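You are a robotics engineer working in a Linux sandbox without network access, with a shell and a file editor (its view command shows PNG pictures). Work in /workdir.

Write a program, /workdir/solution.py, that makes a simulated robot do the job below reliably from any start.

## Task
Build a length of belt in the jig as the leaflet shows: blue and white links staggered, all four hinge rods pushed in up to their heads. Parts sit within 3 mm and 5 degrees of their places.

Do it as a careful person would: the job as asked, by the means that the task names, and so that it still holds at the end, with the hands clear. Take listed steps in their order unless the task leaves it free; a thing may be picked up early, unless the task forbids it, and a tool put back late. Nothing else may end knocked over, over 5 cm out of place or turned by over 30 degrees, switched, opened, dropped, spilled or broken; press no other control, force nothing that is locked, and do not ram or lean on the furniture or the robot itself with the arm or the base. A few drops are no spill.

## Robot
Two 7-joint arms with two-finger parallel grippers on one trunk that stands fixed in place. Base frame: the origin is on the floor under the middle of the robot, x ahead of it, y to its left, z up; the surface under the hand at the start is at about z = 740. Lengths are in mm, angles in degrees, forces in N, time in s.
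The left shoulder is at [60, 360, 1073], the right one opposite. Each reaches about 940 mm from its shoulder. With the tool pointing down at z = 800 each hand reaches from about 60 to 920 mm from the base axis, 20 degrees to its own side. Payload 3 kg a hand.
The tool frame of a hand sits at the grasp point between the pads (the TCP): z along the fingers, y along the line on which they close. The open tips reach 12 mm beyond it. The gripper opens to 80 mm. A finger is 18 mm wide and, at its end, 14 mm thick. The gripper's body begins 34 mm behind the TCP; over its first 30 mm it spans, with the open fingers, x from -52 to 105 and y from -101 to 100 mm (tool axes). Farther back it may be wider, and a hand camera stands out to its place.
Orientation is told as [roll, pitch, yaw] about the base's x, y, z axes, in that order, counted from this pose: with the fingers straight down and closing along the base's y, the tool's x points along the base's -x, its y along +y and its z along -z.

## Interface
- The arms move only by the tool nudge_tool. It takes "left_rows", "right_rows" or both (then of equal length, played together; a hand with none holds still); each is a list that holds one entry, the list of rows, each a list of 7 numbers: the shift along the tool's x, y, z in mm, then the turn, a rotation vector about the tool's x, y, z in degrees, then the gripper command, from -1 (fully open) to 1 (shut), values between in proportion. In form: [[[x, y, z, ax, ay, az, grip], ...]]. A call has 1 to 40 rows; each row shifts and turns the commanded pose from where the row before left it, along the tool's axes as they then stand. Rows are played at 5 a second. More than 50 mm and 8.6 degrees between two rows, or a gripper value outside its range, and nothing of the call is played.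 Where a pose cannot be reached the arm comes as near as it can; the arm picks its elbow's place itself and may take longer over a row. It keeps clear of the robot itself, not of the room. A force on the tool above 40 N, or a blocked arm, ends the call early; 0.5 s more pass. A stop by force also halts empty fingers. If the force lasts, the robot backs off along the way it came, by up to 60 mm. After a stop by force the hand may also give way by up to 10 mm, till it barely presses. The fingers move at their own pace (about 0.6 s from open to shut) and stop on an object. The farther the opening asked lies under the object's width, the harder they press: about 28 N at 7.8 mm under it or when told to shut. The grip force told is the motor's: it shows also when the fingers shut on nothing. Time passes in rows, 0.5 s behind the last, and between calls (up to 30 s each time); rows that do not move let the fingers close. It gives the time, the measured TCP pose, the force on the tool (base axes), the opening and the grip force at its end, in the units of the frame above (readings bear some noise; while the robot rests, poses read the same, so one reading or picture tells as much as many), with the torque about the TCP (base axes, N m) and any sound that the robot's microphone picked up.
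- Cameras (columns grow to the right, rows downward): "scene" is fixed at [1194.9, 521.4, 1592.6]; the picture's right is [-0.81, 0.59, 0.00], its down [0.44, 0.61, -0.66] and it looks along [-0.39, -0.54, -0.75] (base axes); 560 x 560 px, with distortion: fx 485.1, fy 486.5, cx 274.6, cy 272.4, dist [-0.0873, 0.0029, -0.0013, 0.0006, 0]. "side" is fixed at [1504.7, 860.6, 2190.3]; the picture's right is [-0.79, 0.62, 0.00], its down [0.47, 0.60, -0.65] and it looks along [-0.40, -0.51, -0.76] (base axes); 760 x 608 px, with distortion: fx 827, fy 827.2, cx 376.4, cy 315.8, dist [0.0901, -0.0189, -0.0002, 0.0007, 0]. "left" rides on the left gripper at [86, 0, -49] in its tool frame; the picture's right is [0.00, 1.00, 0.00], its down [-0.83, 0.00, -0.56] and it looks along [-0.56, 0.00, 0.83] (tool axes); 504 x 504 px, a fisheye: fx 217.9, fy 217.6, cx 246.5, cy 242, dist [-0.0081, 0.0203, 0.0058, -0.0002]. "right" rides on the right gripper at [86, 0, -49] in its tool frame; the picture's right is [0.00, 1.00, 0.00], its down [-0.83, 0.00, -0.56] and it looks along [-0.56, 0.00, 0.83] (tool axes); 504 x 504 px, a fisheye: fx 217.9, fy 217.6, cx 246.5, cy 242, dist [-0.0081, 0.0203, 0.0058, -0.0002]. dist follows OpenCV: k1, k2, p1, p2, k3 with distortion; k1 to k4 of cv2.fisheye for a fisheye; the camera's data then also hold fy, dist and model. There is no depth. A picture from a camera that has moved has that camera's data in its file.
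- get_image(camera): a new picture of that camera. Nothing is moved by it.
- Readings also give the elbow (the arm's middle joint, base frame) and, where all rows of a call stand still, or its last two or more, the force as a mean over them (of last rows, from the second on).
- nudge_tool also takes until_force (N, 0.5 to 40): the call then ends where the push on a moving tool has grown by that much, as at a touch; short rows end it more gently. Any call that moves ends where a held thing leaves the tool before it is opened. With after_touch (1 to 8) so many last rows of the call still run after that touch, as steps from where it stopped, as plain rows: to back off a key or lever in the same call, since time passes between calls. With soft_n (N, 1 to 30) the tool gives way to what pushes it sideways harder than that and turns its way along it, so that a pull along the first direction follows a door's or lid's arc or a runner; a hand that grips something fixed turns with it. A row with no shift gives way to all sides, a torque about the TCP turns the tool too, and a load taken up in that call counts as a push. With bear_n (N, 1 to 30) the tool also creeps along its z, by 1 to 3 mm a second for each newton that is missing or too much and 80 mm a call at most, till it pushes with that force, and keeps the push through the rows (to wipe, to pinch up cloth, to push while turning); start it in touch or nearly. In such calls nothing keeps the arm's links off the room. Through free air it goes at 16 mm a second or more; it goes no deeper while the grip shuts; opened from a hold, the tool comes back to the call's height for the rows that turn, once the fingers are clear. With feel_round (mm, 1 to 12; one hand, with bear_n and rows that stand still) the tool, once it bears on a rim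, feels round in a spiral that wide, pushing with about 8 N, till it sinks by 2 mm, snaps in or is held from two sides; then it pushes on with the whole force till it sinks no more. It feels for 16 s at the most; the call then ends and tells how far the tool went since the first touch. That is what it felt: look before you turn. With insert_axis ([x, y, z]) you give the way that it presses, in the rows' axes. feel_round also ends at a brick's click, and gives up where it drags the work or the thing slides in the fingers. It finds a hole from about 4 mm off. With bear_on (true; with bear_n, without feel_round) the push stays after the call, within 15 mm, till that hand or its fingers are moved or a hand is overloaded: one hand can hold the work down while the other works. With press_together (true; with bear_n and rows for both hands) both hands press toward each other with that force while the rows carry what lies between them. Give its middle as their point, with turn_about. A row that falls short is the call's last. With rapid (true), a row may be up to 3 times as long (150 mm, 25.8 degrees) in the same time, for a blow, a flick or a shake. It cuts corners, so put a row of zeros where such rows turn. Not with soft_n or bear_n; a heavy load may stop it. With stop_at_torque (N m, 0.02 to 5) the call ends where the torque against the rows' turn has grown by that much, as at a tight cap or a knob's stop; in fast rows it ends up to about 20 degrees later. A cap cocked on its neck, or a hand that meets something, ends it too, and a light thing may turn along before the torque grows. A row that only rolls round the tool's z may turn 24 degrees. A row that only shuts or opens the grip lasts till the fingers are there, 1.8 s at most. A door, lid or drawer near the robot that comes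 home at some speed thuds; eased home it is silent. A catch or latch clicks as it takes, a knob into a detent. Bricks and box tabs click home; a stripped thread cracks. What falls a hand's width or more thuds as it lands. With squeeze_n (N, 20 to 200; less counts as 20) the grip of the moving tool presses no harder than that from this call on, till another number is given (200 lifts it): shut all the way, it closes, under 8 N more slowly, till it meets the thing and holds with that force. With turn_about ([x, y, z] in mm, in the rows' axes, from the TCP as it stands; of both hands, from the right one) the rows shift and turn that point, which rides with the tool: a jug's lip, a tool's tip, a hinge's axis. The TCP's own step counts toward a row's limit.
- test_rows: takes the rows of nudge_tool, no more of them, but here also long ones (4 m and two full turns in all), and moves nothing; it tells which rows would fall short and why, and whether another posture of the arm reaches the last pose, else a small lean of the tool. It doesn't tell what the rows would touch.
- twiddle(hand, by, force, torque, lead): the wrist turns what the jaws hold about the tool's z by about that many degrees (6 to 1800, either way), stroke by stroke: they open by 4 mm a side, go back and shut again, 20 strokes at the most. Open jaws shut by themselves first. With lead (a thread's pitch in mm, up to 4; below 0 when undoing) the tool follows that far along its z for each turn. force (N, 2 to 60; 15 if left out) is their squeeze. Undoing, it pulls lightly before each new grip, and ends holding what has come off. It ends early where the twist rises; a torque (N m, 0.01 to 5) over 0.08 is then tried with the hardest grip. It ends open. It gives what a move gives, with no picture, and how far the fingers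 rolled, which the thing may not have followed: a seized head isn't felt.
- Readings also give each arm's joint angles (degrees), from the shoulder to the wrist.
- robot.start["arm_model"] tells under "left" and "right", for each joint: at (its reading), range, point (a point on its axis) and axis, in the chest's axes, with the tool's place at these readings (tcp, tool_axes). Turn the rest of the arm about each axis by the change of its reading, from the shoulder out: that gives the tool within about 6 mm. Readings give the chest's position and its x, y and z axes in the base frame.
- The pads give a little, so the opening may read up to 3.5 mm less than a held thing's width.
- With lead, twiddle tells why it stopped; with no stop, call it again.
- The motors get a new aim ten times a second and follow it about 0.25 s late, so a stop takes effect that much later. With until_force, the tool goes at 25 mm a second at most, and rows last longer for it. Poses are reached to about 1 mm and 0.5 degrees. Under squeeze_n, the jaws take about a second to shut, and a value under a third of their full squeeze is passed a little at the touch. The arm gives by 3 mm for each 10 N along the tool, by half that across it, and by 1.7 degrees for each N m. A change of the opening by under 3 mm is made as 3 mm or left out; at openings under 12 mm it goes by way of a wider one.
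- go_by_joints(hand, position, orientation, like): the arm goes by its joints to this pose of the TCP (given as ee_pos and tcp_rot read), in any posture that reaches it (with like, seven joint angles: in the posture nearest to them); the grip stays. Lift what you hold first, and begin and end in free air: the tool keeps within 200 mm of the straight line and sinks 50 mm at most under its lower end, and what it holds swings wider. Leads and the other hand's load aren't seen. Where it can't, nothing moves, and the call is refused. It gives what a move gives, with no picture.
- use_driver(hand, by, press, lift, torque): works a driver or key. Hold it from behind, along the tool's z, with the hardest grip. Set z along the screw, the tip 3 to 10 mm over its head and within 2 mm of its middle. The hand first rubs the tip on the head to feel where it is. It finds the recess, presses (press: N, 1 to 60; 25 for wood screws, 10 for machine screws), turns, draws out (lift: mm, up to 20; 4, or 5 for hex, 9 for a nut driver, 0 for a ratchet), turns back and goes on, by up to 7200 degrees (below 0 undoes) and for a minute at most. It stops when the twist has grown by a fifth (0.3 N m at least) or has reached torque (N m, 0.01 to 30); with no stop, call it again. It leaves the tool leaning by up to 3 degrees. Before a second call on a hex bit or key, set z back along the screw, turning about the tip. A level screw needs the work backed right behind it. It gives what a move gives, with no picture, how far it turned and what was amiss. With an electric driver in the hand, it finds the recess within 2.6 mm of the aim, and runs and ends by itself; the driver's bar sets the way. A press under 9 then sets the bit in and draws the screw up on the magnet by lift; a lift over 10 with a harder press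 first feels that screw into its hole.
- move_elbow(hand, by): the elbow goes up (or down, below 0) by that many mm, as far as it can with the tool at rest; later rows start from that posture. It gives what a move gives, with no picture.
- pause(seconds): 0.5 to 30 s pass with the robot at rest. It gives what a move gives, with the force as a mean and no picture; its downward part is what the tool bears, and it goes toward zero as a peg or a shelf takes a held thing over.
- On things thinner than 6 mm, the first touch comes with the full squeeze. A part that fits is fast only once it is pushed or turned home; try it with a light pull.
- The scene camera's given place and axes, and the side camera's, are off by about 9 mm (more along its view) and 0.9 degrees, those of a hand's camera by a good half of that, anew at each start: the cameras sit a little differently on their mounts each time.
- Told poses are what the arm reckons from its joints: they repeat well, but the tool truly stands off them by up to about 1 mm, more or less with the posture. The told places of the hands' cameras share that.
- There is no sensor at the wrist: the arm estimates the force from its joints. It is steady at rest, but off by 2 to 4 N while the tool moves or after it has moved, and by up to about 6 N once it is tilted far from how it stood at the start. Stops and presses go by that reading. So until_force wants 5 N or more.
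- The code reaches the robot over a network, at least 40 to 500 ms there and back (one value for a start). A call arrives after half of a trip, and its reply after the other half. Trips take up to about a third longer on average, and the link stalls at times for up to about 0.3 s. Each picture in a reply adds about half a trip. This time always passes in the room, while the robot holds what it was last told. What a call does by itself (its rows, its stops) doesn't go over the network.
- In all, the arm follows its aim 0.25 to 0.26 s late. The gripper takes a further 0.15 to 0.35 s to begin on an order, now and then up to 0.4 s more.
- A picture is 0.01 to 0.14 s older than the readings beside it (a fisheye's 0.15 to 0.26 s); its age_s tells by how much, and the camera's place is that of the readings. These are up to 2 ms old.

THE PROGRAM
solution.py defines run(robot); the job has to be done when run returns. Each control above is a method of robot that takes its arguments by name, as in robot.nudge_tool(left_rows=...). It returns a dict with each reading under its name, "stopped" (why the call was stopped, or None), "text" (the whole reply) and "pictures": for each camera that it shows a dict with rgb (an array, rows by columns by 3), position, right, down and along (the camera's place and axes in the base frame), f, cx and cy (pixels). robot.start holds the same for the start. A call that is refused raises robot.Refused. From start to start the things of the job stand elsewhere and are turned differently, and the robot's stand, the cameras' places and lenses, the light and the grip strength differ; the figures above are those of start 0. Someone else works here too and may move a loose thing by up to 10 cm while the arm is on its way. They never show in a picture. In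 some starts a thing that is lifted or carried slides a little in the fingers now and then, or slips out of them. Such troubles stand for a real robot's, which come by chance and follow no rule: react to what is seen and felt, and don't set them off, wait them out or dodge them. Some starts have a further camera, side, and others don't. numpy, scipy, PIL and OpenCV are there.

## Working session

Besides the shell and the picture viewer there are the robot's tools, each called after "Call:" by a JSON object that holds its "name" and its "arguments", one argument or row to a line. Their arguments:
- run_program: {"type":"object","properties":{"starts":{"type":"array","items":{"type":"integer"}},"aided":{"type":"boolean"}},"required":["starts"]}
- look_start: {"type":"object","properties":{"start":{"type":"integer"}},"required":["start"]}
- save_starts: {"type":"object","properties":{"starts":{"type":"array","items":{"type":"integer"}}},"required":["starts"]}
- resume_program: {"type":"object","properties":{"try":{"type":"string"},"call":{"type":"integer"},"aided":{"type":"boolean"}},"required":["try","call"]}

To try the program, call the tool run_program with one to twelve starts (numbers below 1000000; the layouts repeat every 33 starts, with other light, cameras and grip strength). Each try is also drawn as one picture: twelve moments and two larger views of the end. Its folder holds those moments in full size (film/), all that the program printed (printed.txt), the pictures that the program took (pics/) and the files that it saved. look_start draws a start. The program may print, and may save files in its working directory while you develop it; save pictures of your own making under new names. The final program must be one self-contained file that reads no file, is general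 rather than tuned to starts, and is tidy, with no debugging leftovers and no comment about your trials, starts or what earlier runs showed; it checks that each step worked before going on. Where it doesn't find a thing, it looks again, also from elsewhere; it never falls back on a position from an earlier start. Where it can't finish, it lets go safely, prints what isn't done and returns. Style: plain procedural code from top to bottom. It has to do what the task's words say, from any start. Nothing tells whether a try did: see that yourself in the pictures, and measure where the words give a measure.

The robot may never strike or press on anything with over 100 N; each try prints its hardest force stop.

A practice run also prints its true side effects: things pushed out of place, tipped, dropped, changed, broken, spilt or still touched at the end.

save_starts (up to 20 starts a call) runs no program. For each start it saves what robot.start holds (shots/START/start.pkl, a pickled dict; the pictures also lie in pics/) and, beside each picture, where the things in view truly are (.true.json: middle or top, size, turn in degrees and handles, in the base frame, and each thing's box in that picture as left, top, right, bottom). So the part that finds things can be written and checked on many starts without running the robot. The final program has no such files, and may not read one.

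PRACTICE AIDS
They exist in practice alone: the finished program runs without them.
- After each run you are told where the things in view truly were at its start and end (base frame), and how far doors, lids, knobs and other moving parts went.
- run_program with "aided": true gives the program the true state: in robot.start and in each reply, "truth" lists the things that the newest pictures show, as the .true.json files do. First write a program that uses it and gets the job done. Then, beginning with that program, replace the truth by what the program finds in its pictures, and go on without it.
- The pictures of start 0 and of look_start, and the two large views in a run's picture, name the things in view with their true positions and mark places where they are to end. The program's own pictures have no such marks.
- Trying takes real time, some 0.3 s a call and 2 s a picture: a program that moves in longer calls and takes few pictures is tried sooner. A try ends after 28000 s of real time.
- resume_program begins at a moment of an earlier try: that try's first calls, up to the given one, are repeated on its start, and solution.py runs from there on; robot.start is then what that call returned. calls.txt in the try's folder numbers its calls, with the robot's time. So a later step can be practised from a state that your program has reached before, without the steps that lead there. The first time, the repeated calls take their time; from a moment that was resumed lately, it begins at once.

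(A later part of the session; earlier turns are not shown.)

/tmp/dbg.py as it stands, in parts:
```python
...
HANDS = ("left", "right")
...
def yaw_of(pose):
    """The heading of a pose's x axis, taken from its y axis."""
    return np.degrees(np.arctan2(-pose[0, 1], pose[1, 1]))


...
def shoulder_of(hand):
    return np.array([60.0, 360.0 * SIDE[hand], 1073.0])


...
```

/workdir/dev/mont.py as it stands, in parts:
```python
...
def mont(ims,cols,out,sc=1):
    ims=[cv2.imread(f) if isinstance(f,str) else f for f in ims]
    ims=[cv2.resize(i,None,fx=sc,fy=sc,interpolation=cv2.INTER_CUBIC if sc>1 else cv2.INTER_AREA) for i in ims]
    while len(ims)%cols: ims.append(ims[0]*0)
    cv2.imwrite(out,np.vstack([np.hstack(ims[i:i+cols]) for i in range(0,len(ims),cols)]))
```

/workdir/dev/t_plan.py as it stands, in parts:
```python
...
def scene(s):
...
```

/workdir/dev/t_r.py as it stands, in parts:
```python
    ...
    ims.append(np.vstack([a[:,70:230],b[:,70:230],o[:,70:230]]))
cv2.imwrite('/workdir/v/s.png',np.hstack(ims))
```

View /workdir/runs/043_start558/film.png

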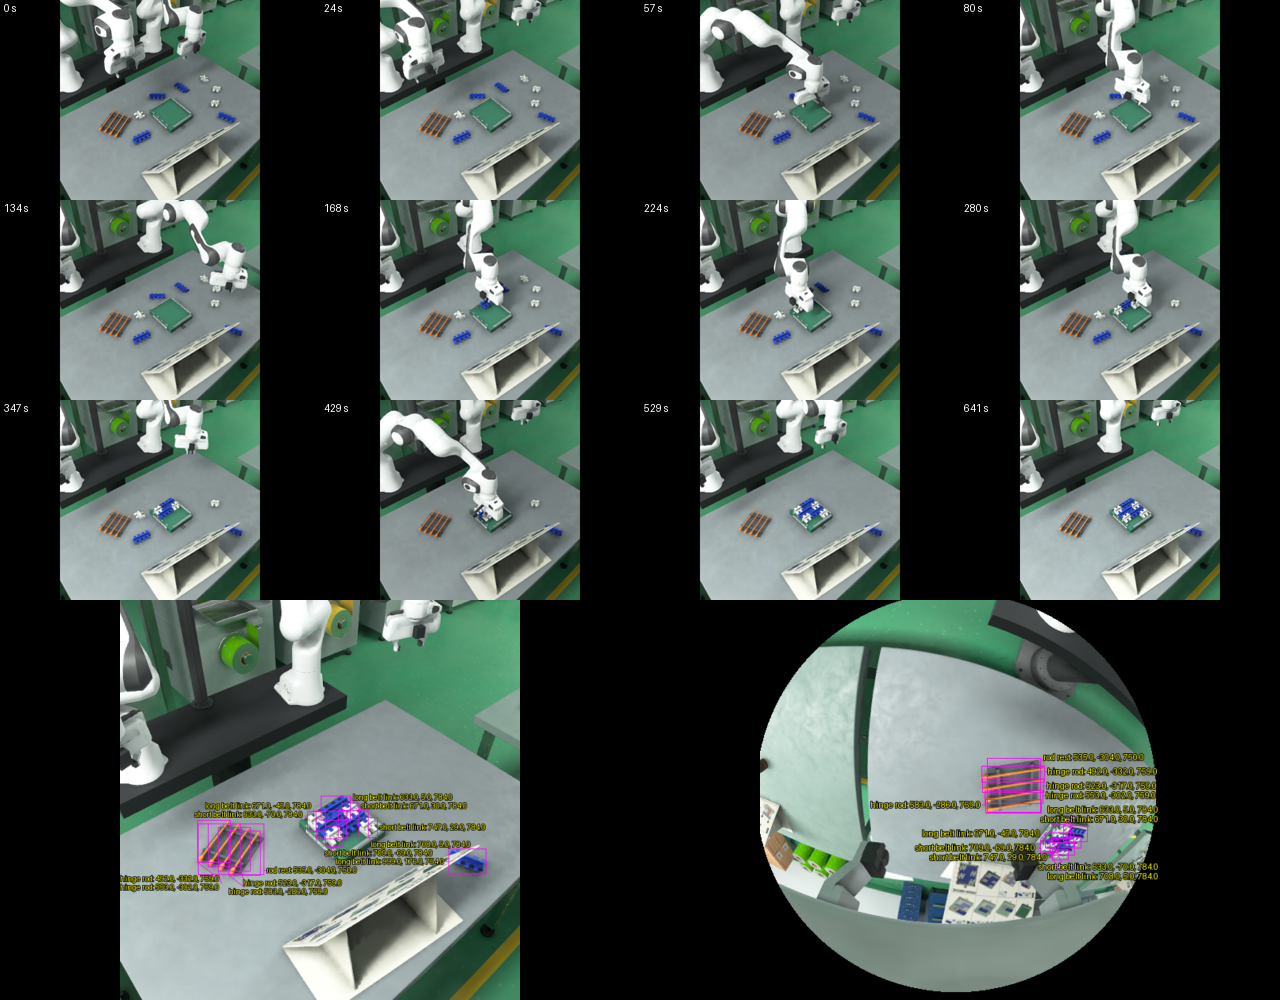

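View /workdir/runs/043_start568/film.png

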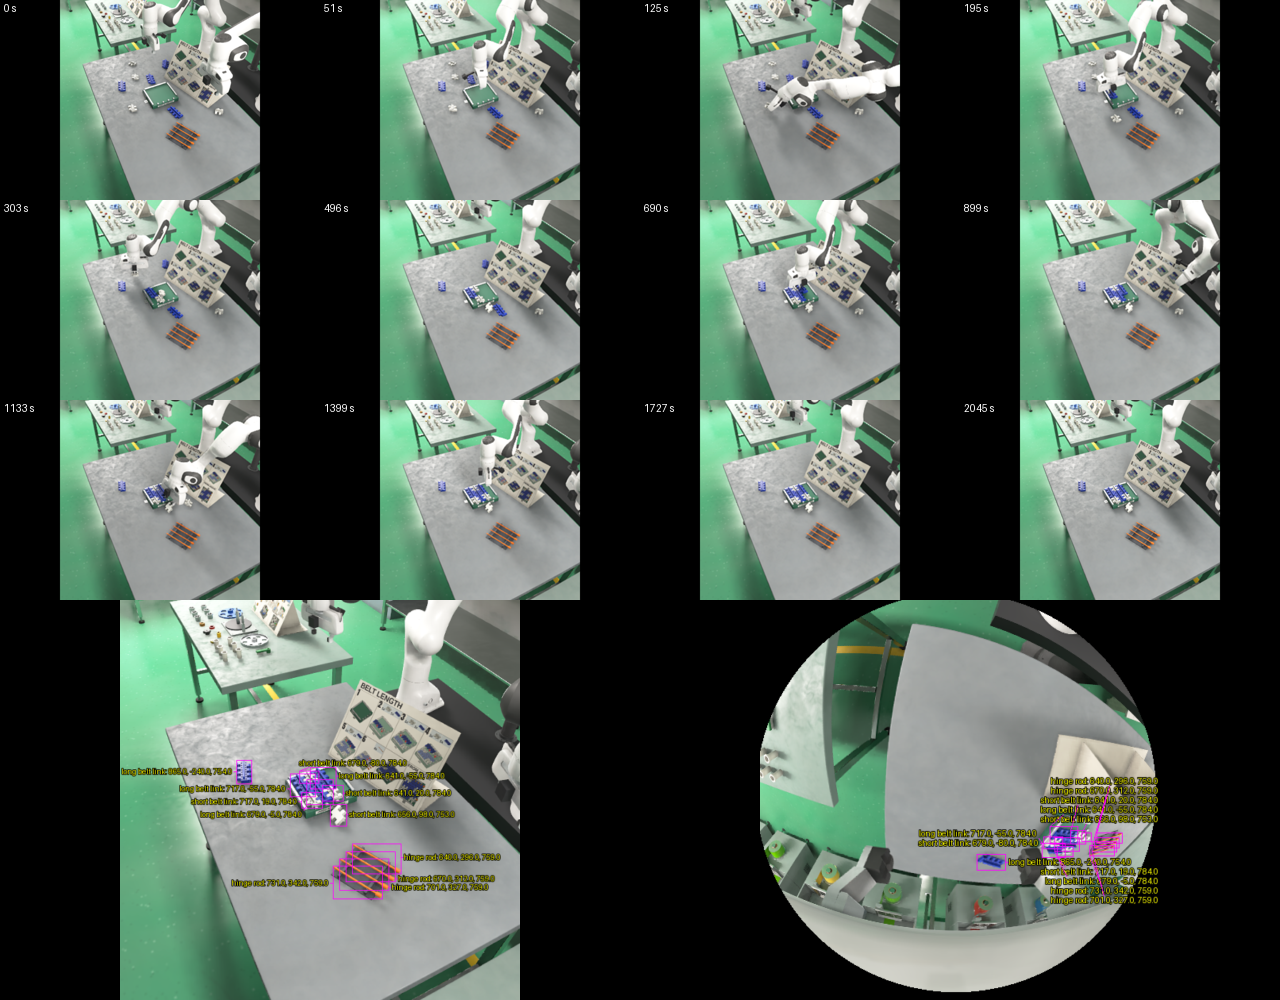

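```bash
cd /workdir/runs; ls 043_start568; ls 043_start568/pics | wc -l; ls 043_start558/pics | head -40; grep -v -E "nudge_tool$|go_by_joints$|get_image" 043_start568/calls.txt | head -30;  grep -v -E "nudge_tool$|go_by_joints$|get_image" 043_start555/calls.txt | head; sed -n 50,75p 043_start558/calls.txt
```

```text
calls.txt
film
film.png
pics
printed.txt
solution.py
314
000_left.json
000_left.png
000_right.json
000_right.png
000_scene.json
000_scene.png
000_side.json
000_side.png
008_left.json
008_left.png
013_left.json
013_left.png
023_right.json
023_right.png
028_right.json
028_right.png
033_right.json
033_right.png
038_right.json
038_right.png
043_right.json
043_right.png
055_left.json
055_left.png
060_left.json
060_left.png
065_left.json
065_left.png
070_left.json
070_left.png
076_left.json
076_left.png
082_left.json
082_left.png
098_left.json
098_left.png
108_left.json
108_left.png
119_left.json
119_left.png
50 84.1 s go_by_joints
51 85.5 s nudge_tool
52 85.7 s get_image
53 117.1 s nudge_tool
54 118.8 s go_by_joints
55 120.2 s nudge_tool
56 120.4 s get_image
57 122.4 s nudge_tool
58 125.5 s go_by_joints
59 126.5 s go_by_joints
60 127.8 s nudge_tool
61 128.1 s get_image
62 133.6 s nudge_tool
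63 137.2 s go_by_joints
64 138.6 s go_by_joints
65 139.9 s nudge_tool
66 140.2 s get_image
67 142.2 s nudge_tool
68 143.4 s nudge_tool
69 144.5 s nudge_tool
70 145.6 s nudge_tool
71 146.8 s nudge_tool
72 148.0 s nudge_tool
73 150.3 s nudge_tool
74 152.2 s nudge_tool
75 153.6 s nudge_tool
```

```bash
cd /workdir/runs; ls 043_start568/pics/*.png | sed 's/.*\///; s/.png//' | tr '\n' ' '; echo; ls 043_start568/film; cat ../dev/mont.py; grep -n get_image 043_start568/calls.txt | awk '{print $2}' | tr '\n' ' '; cat 043_start558/pics/076_left.json
```

```text
000_left 000_right 000_scene 000_side 008_left 013_left 023_right 028_right 033_right 038_right 043_right 055_left 060_left 065_left 070_left 089_left 1001_left 1009_right 1013_right 1021_left 1025_left 1033_right 1037_right 1045_left 1050_left 1058_right 105_right 1063_right 1071_left 1075_left 1080_left 114_right 124_right 130_right 136_right 145_right 149_right 160_right 170_left 186_left 196_right 205_right 214_right 224_right 235_right 245_left 255_left 265_left 273_left 278_left 282_left 287_left 292_left 296_left 301_left 306_left 320_right 324_right 328_right 334_right 344_left 351_left 360_left 370_left 374_left 383_left 392_left 397_left 406_right 416_right 425_right 436_right 440_right 444_right 448_right 454_right 462_left 466_left 474_right 478_right 487_left 491_left 498_right 502_right 510_left 516_left 524_right 529_right 536_right 540_right 547_right 552_right 557_right 561_right 565_right 570_right 579_right 596_right 608_right 621_left 635_right 650_left 664_right 677_left 685_left 694_left 699_left 704_left 708_left 716_right 720_right 728_left 732_left 739_right 744_right 752_left 757_left 765_right 770_right 775_right 779_right 785_right 793_left 797_left 805_right 809_right 818_left 822_left 829_right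 833_right 841_left 846_left 854_right 859_right 868_left 872_left 877_left 886_right 890_right 895_right 900_right 908_left 912_left 920_right 924_right 933_left 937_left 944_right 948_right 956_left 961_left 969_right 974_right 979_right 983_right 989_right 997_left 
00_0s.png
01_51s.png
02_125s.png
03_195s.png
04_303s.png
05_496s.png
06_690s.png
07_899s.png
08_1133s.png
09_1399s.png
10_1727s.png
11_2045s.png
import cv2,numpy as np,pickle,sys
def mont(ims,cols,out,sc=1):
    ims=[cv2.imread(f) if isinstance(f,str) else f for f in ims]
    ims=[cv2.resize(i,None,fx=sc,fy=sc,interpolation=cv2.INTER_CUBIC if sc>1 else cv2.INTER_AREA) for i in ims]
    while len(ims)%cols: ims.append(ims[0]*0)
    cv2.imwrite(out,np.vstack([np.hstack(ims[i:i+cols]) for i in range(0,len(ims),cols)]))
9.4 14.8 25.7 31.1 41.1 46.9 52.8 68.2 74.1 80.0 115.6 141.9 166.0 178.0 188.1 196.8 205.6 218.4 222.7 237.2 255.8 278.9 296.0 308.9 318.8 329.5 343.8 359.1 373.0 384.6 396.3 402.0 407.9 416.8 422.6 429.5 439.0 473.5 503.6 510.6 517.6 527.5 573.2 583.5 592.5 606.7 614.6 626.5 636.6 645.8 659.8 678.0 688.3 702.6 709.1 713.7 720.2 729.6 770.2 776.9 789.3 795.8 808.3 815.0 825.4 833.9 847.5 857.1 870.8 879.9 903.2 907.8 917.6 927.9 964.1 969.8 976.1 985.7 1026.9 1068.8 1090.0 1118.8 1145.9 1174.5 1202.6 1226.6 1238.3 1248.3 1257.1 1264.0 1271.7 1285.2 1291.8 1304.8 1311.5 1322.0 1329.3 1342.2 1352.6 1365.4 1374.5 1383.2 1390.3 1400.7 1441.6 1449.4 1462.2 1469.4 1482.4 1488.8 1499.8 1506.9 1520.9 1530.4 1543.3 1552.5 1565.8 1572.6 1582.3 1627.0 1634.3 1641.1 1651.2 1693.1 1701.0 1714.4 1721.4 1734.3 1740.8 1751.3 1758.2 1770.2 1779.8 1793.4 1802.2 1810.5 1817.0 1827.1 1867.9 1875.0 1888.1 1894.7 1908.0 1914.4 1924.9 1932.2 1944.3 1954.0 1968.5 1977.8 1991.5 1998.3 2007.9 {"position": [782.7, 324.4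, 943.9], "right": [0.7571, 0.6533, -0.0024], "down": [0.5403, -0.624, 0.5645], "along": [0.3674, -0.4287, -0.8254], "f": 217.9, "cx": 246.5, "cy": 242.0, "fy": 217.6, "dist": [-0.0081, 0.0203, 0.0058, -0.0002], "model": "fisheye", "age_s": 0.16}
```

```bash
cd /workdir/dev; python3 - <<'E'
from mont import *
d='/workdir/runs/043_start568/pics/'
names='255_left 265_left 273_left 278_left 282_left 287_left 292_left 296_left 301_left 306_left 320_right 324_right'.split()
ims=[]
for n in names:
    i=cv2.imread(d+n+'.png')[::-1,::-1].copy(); cv2.putText(i,n,(5,20),0,.7,(0,255,255),2); ims.append(i)
mont(ims,4,'/workdir/v/s.png',0.9)
E
```

```text
(no output)
```

View /workdir/v/s.png

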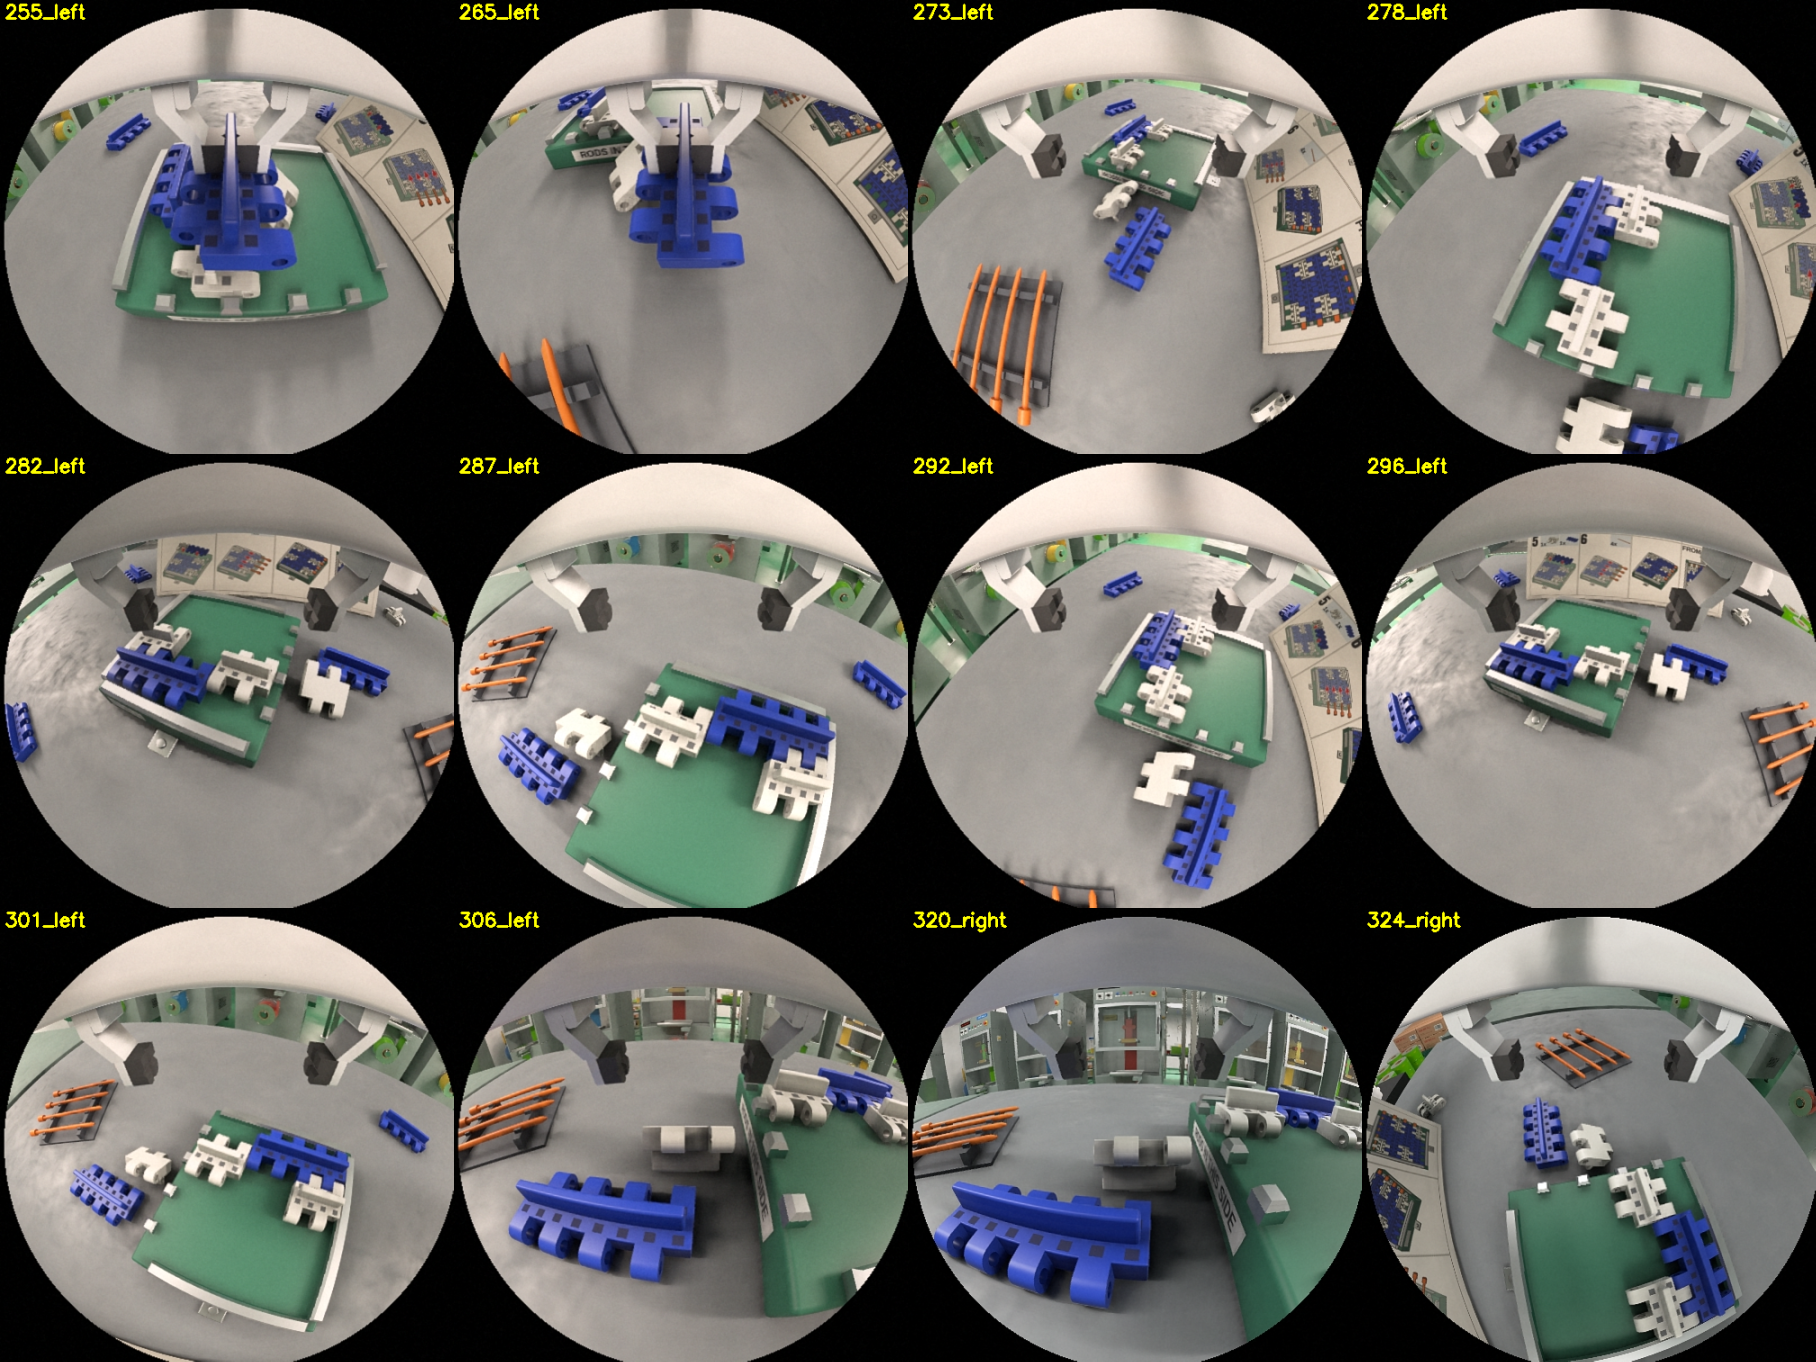

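```bash
cd /workdir/dev; python3 - <<'E'
from mont import *
d='/workdir/runs/043_start568/pics/'
names='186_left 196_right 205_right 214_right 224_right 235_right 245_left 255_left'.split()
names='145_right 149_right 160_right 170_left 186_left 196_right 205_right 214_right 224_right 235_right 245_left 255_left'.split()
ims=[]
for n in names:
    i=cv2.imread(d+n+'.png')[::-1,::-1].copy(); cv2.putText(i,n,(5,20),0,.7,(0,255,255),2); ims.append(i)
mont(ims,4,'/workdir/v/s.png',0.8)
names='406_right 416_right 425_right 436_right 547_right 552_right 570_right 579_right 596_right 608_right 621_left 635_right'.split()
ims=[]
for n in names:
    i=cv2.imread(d+n+'.png')[::-1,::-1].copy(); cv2.putText(i,n,(5,20),0,.7,(0,255,255),2); ims.append(i)
mont(ims,4,'/workdir/v/s2.png',0.8)
E
```

```text
(no output)
```

View /workdir/v/s.png

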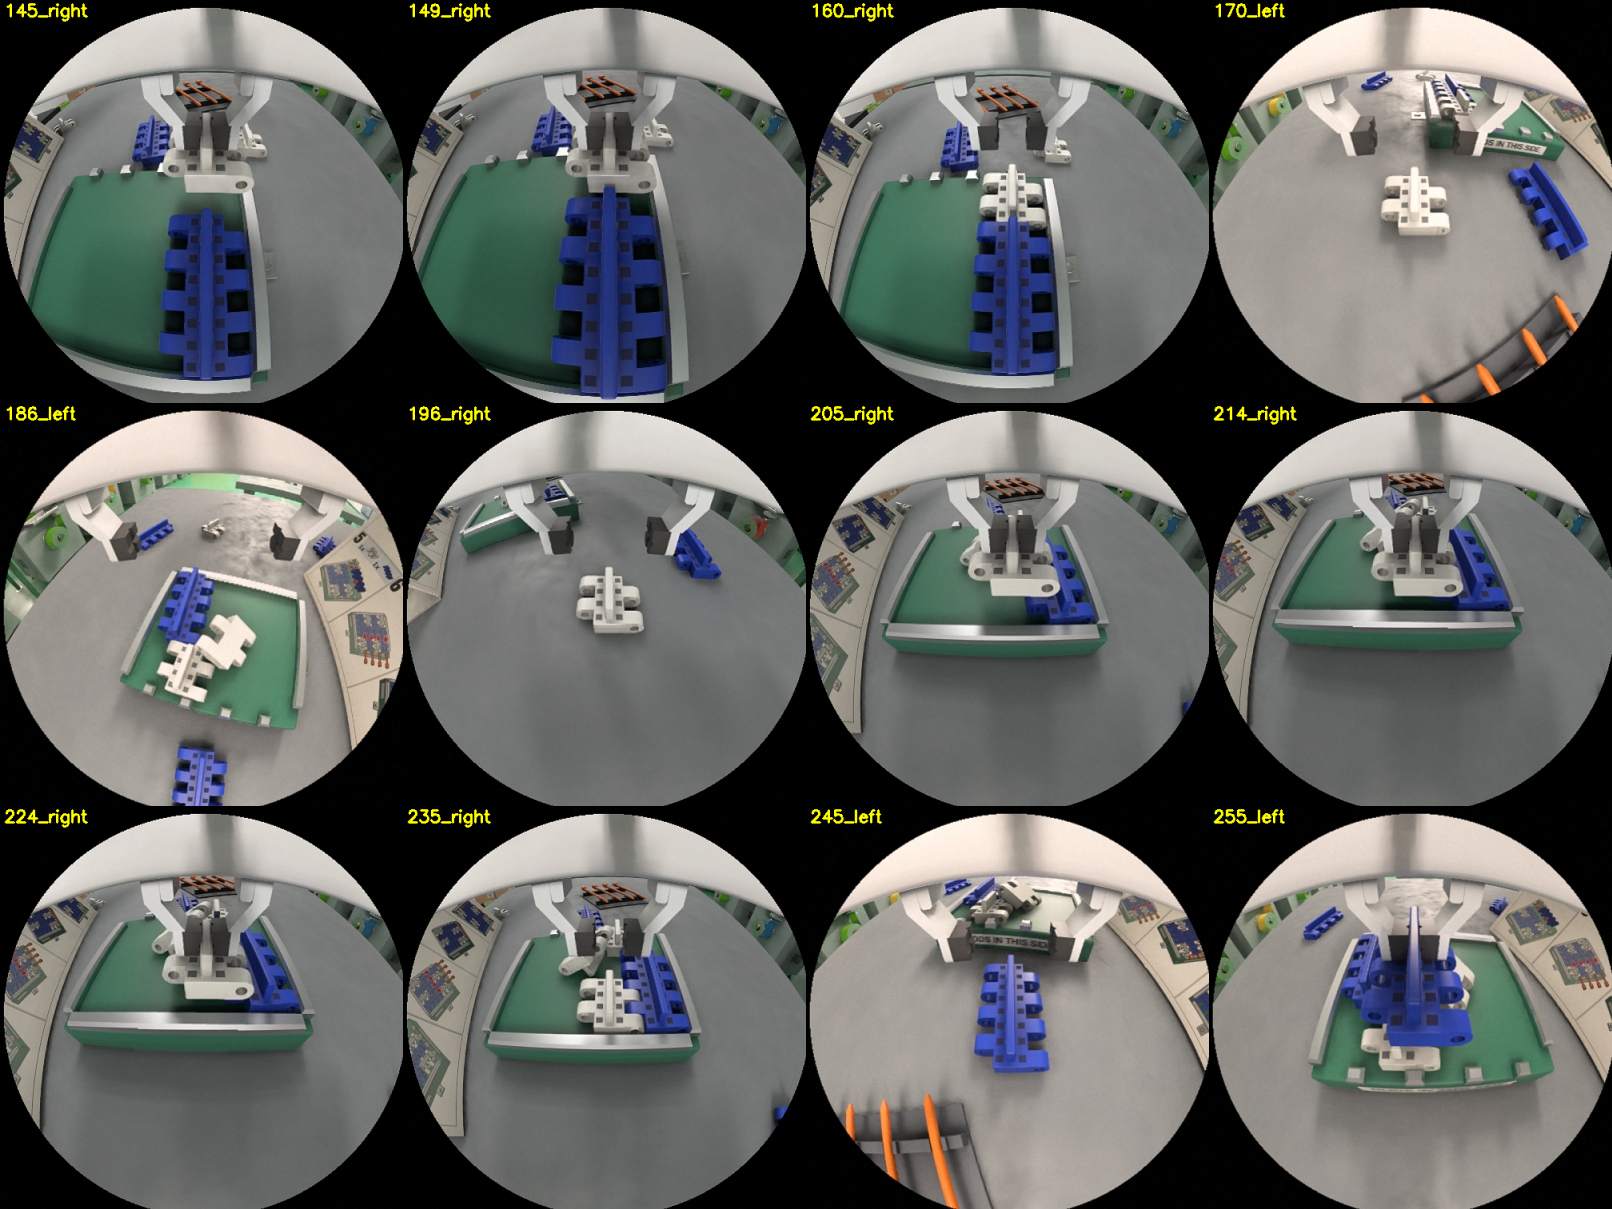

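View /workdir/v/s2.png

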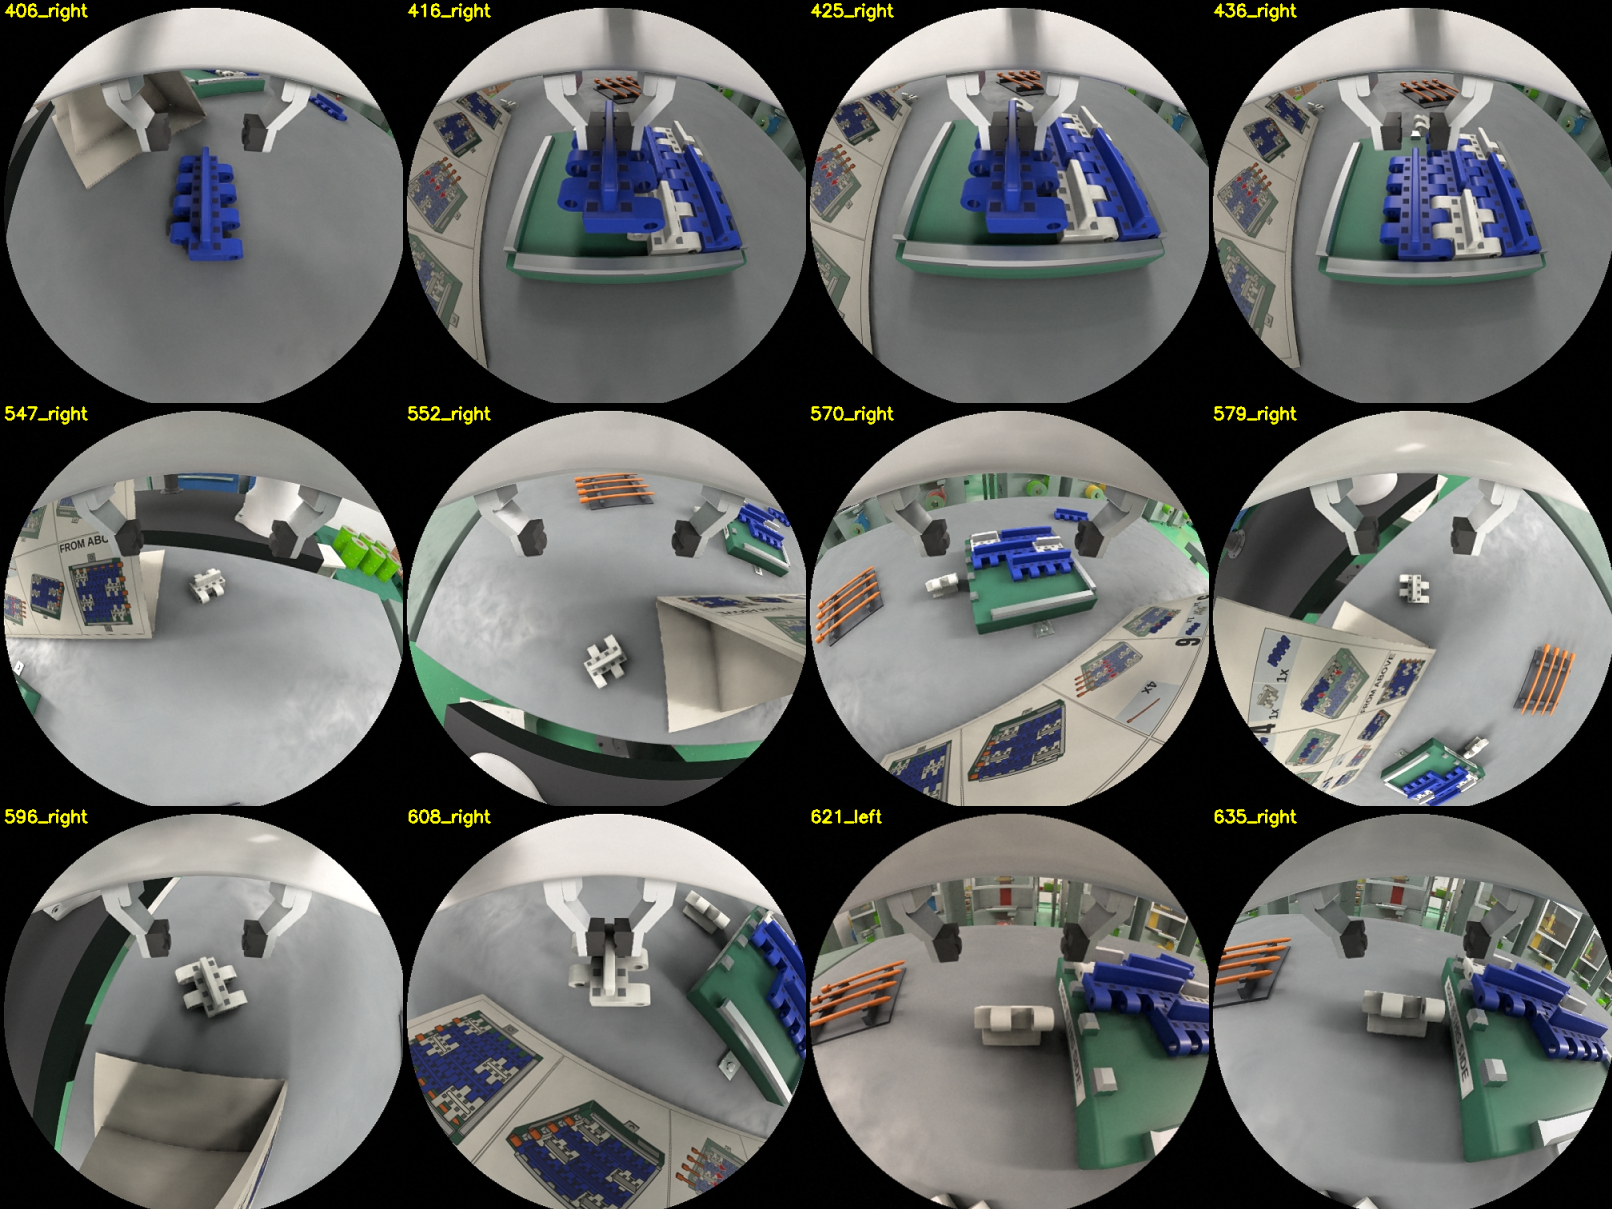

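```bash
cd /workdir/dev; python3 - <<'E'
from mont import *
d='/workdir/runs/043_start558/pics/'
names='013_left 070_left 076_left 082_left'.split()
ims=[]
for n in names:
    i=cv2.imread(d+n+'.png')[::-1,::-1].copy(); cv2.putText(i,n,(5,20),0,.7,(0,255,255),2); ims.append(i)
mont(ims,2,'/workdir/v/s.png',1.3)
E
python3 - <<'E'
import os; os.chdir('/workdir/dev')
import sys; sys.path.insert(0,'.')
from t_plan import *
for s in range(33):
    jig,leaf,links,rods=scene(s)
    d=sorted([(round(min(norm((p[:3,3]-shoulder_of(h))[:2]) for h in HANDS)),k[0]) for k,p in links])[::-1]
    print(s,'jig',jig[:2,3].round(),round(yaw_of(jig)),'leaf',leaf[:2,3].round(),round(yaw_of(leaf)),d[:3],'n',len(links),[round(min(norm((p[:3,3]-shoulder_of(h))[:2]) for h in HANDS)) for k,p in rods])
E
```

```text
0 jig [655. -31.] 90 leaf [446.  -1.] 94 [(853, 'w'), (816, 'w'), (771, 'b')] n 8 [651, 623, 595, 568]
1 jig [640.  29.] -90 leaf [861. -87.] -89 [(810, 'w'), (670, 'w'), (644, 'b')] n 8 [628, 662, 696, 729]
2 jig [660. -30.] 90 leaf [473. -57.] 86 [(816, 'w'), (789, 'b'), (638, 'b')] n 8 [660, 626, 592, 558]
3 jig [660.  20.] 90 leaf [468.  35.] 93 [(816, 'w'), (812, 'b'), (721, 'w')] n 8 [818, 788, 757, 727]
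4 jig [590.  79.] -90 leaf [811. 132.] -92 [(655, 'b'), (613, 'b'), (550, 'w')] n 8 [437, 470, 504, 537]
5 jig [639.  29.] -89 leaf [857.   3.] -91 [(733, 'w'), (717, 'b'), (658, 'b')] n 8 [415, 448, 481, 514]
6 jig [640.  28.] -90 leaf [803. -98.] -89 [(700, 'w'), (631, 'w'), (596, 'b')] n 8 [562, 596, 630, 664]
7 jig [660. -30.] 90 leaf [485.  -2.] 107 [(886, 'w'), (814, 'b'), (684, 'w')] n 8 [639, 608, 577, 546]
8 jig [710.  20.] 90 leaf [492.  76.] 87 [(778, 'w'), (725, 'w'), (723, 'b')] n 8 [763, 729, 696, 664]
9 jig [668.  73.] 91 leaf [473. 103.] 89 [(863, 'b'), (746, 'w'), (713, 'b')] n 8 [771, 744, 717, 690]
10 jig [640.  29.] -90 leaf [779. -60.] -99 [(823, 'w'), (718, 'b'), (656, 'w')] n 8 [465, 489, 515, 542]
11 jig [588. -23.] -90 leaf [792.  22.] -90 [(675, 'b'), (598, 'w'), (538, 'b')] n 8 [368, 400, 431, 464]
12 jig [631.  20.] -90 leaf [854.  35.] -87 [(791, 'w'), (698, 'b'), (628, 'b')] n 8 [399, 431, 463, 495]
13 jig [694. -24.] -90 leaf [900. -37.] -96 [(715, 'w'), (677, 'b'), (650, 'w')] n 8 [562, 596, 629, 664]
14 jig [637.  33.] -90 leaf [855.  67.] -93 [(703, 'w'), (697, 'w'), (675, 'b')] n 8 [412, 445, 478, 510]
15 jig [590. -20.] -90 leaf [753.  43.] -104 [(768, 'w'), (597, 'w'), (586, 'w')] n 8 [352, 384, 416, 448]
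16 jig [710.  20.] 90 leaf [521.  -2.] 83 [(875, 'w'), (815, 'w'), (765, 'b')] n 8 [814, 780, 746, 712]
17 jig [ 653. -133.] 90 leaf [ 493. -195.] 92 [(845, 'b'), (844, 'b'), (772, 'b')] n 8 [714, 679, 645, 612]
18 jig [661. -82.] 90 leaf [434. -48.] 91 [(833, 'b'), (796, 'w'), (623, 'b')] n 8 [804, 771, 737, 703]
19 jig [740. -70.] -90 leaf [ 910. -102.] -103 [(831, 'w'), (759, 'w'), (710, 'b')] n 8 [444, 478, 511, 544]
20 jig [630.  31.] -90 leaf [840.   7.] -90 [(775, 'b'), (693, 'w'), (690, 'w')] n 8 [581, 615, 649, 683]
21 jig [643.  28.] -90 leaf [847.   3.] -96 [(795, 'b'), (641, 'b'), (635, 'w')] n 8 [527, 558, 589, 621]
22 jig [635.  31.] -90 leaf [839. -98.] -92 [(862, 'w'), (644, 'w'), (630, 'b')] n 8 [551, 585, 618, 653]
23 jig [ 663. -128.] 90 leaf [505. -91.] 93 [(840, 'w'), (736, 'b'), (674, 'b')] n 8 [687, 656, 625, 595]
24 jig [667.  21.] 90 leaf [449. -63.] 88 [(841, 'w'), (817, 'b'), (805, 'b')] n 8 [653, 618, 584, 550]
25 jig [654.  21.] 90 leaf [469. -31.] 85 [(828, 'w'), (781, 'w'), (678, 'b')] n 8 [768, 735, 703, 671]
26 jig [656.  25.] 89 leaf [455. -16.] 95 [(827, 'w'), (786, 'w'), (753, 'b')] n 8 [761, 729, 696, 665]
27 jig [740. 130.] -90 leaf [955. 128.] -88 [(881, 'w'), (795, 'w'), (775, 'b')] n 8 [487, 521, 554, 589]
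28 jig [596. -16.] -90 leaf [ 836. -112.] -89 [(714, 'w'), (714, 'w'), (701, 'b')] n 8 [499, 526, 555, 585]
29 jig [593. 179.] -90 leaf [808.  71.] -90 [(732, 'b'), (662, 'w'), (594, 'b')] n 8 [419, 451, 485, 519]
30 jig [690. -20.] -90 leaf [ 811. -141.] -96 [(864, 'b'), (742, 'w'), (657, 'w')] n 8 [467, 497, 527, 557]
31 jig [ 714. -134.] 89 leaf [ 495. -168.] 92 [(835, 'w'), (776, 'b'), (695, 'b')] n 8 [719, 694, 671, 648]
32 jig [590.  75.] -90 leaf [808. -33.] -90 [(682, 'b'), (677, 'w'), (543, 'w')] n 8 [412, 443, 475, 507]
```

View /workdir/v/s.png

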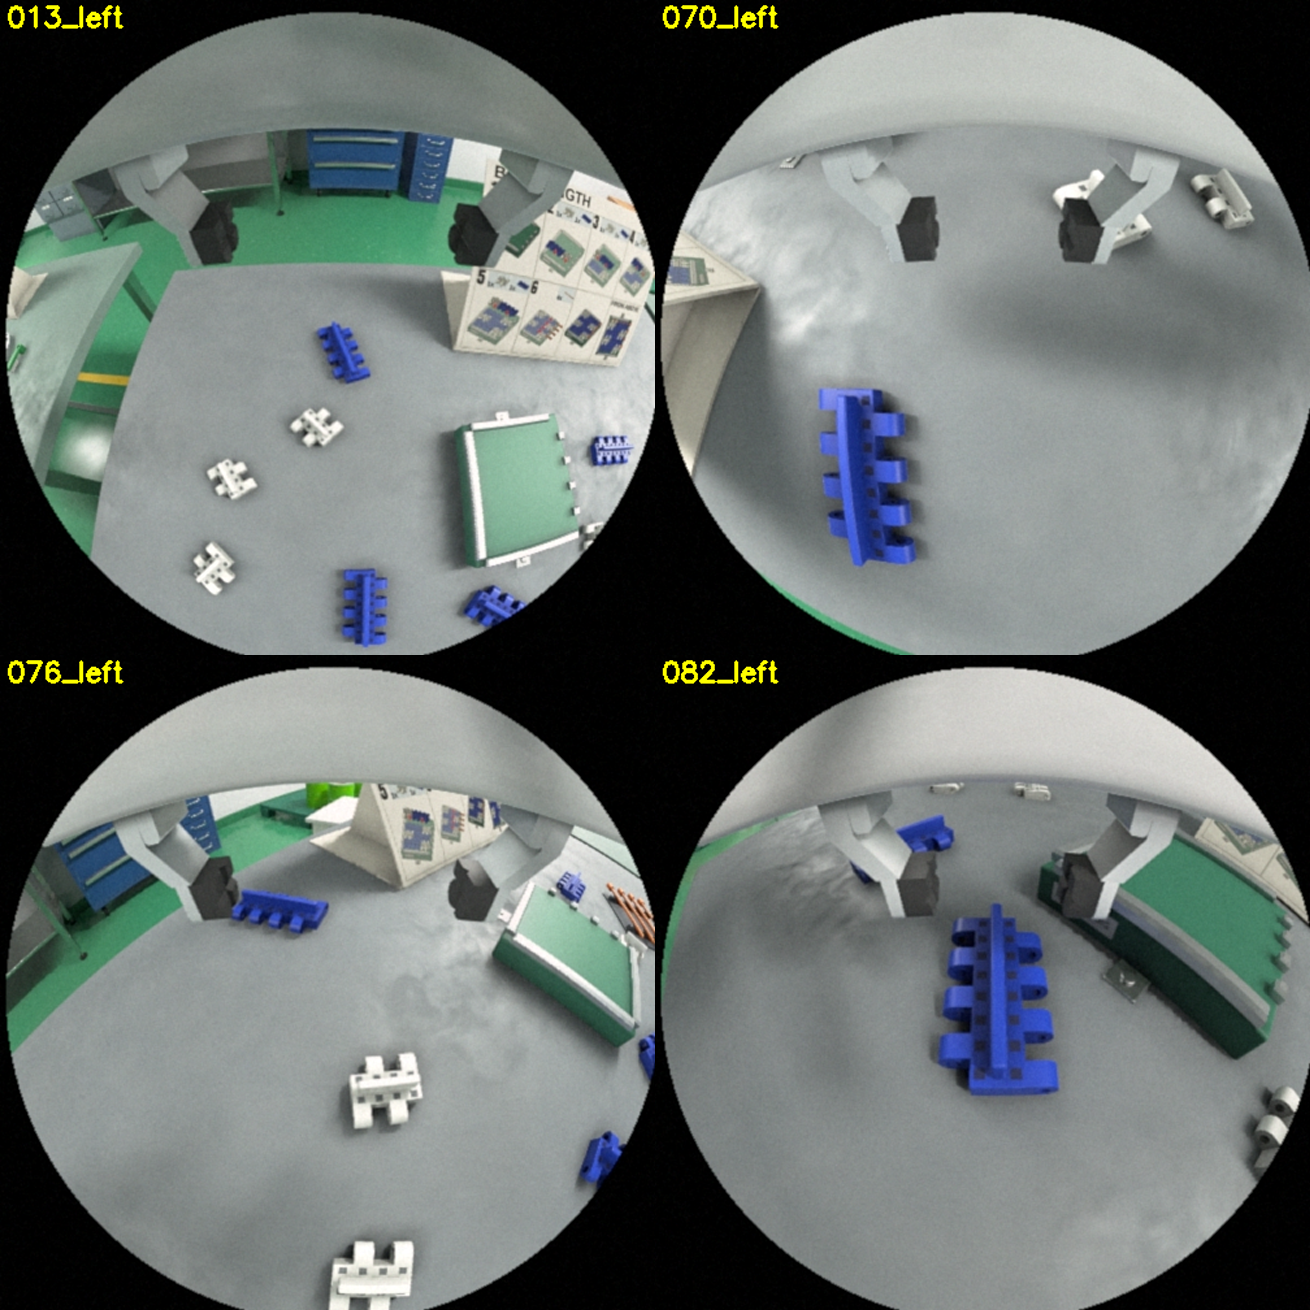

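```bash
cd /workdir; ls; ls dev | head -100; wc -l dev/p?_*.py solution.py; cmp solution.py dev/bak12/solution_final4.py && echo same
```

```text
dev
pics
runs
shots
solution.py
start0
v
bak10
bak11
bak12
bak5
bak6
bak7
bak8
bak9
base.py
build.py
f196_0.png
f196_diff.png
f196_hand.png
fit.py
geo.py
h_again.py
h_droop.py
h_drop.py
h_flip.py
h_move.py
h_over.py
h_res.py
layouts.pkl
mkset.py
mkset2.py
mont.py
off.py
p1_vision.py
p2_arm.py
p3_robot.py
p4_task.py
p9_debug.py
qset.pkl
rodset.pkl
rodset.py
rodview.py
rset.pkl
s193.png
s193b.png
s205.png
show.py
t_305.py
t_awk.py
t_blue.py
t_cal.py
t_dbg.py
t_end.py
t_f2.py
t_f3.py
t_f4.py
t_f5.py
t_f6.py
t_fal.py
t_far.py
t_feat.py
t_find.py
t_flip.py
t_fp.py
t_gbj.py
t_grip.py
t_ik.py
t_j.py
t_kin.py
t_leaf.py
t_lean.py
t_lying.py
t_map.py
t_mock.py
t_ov.py
t_ov2.py
t_ov3.py
t_ov4.py
t_ov5.py
t_over.py
t_p2.py
t_p3.py
t_p4.py
t_plan.py
t_prof.py
t_push.py
t_q.py
t_r.py
t_r2.py
t_r3.py
t_reach.py
t_rod.py
t_sweep.py
t_sweep2.py
t_sweep3.py
t_top.py
t_tr.py
t_wh.py
t_x.py
   545 dev/p1_vision.py
   419 dev/p2_arm.py
   307 dev/p3_robot.py
   518 dev/p4_task.py
    59 dev/p9_debug.py
  1748 solution.py
  3596 total
same
```

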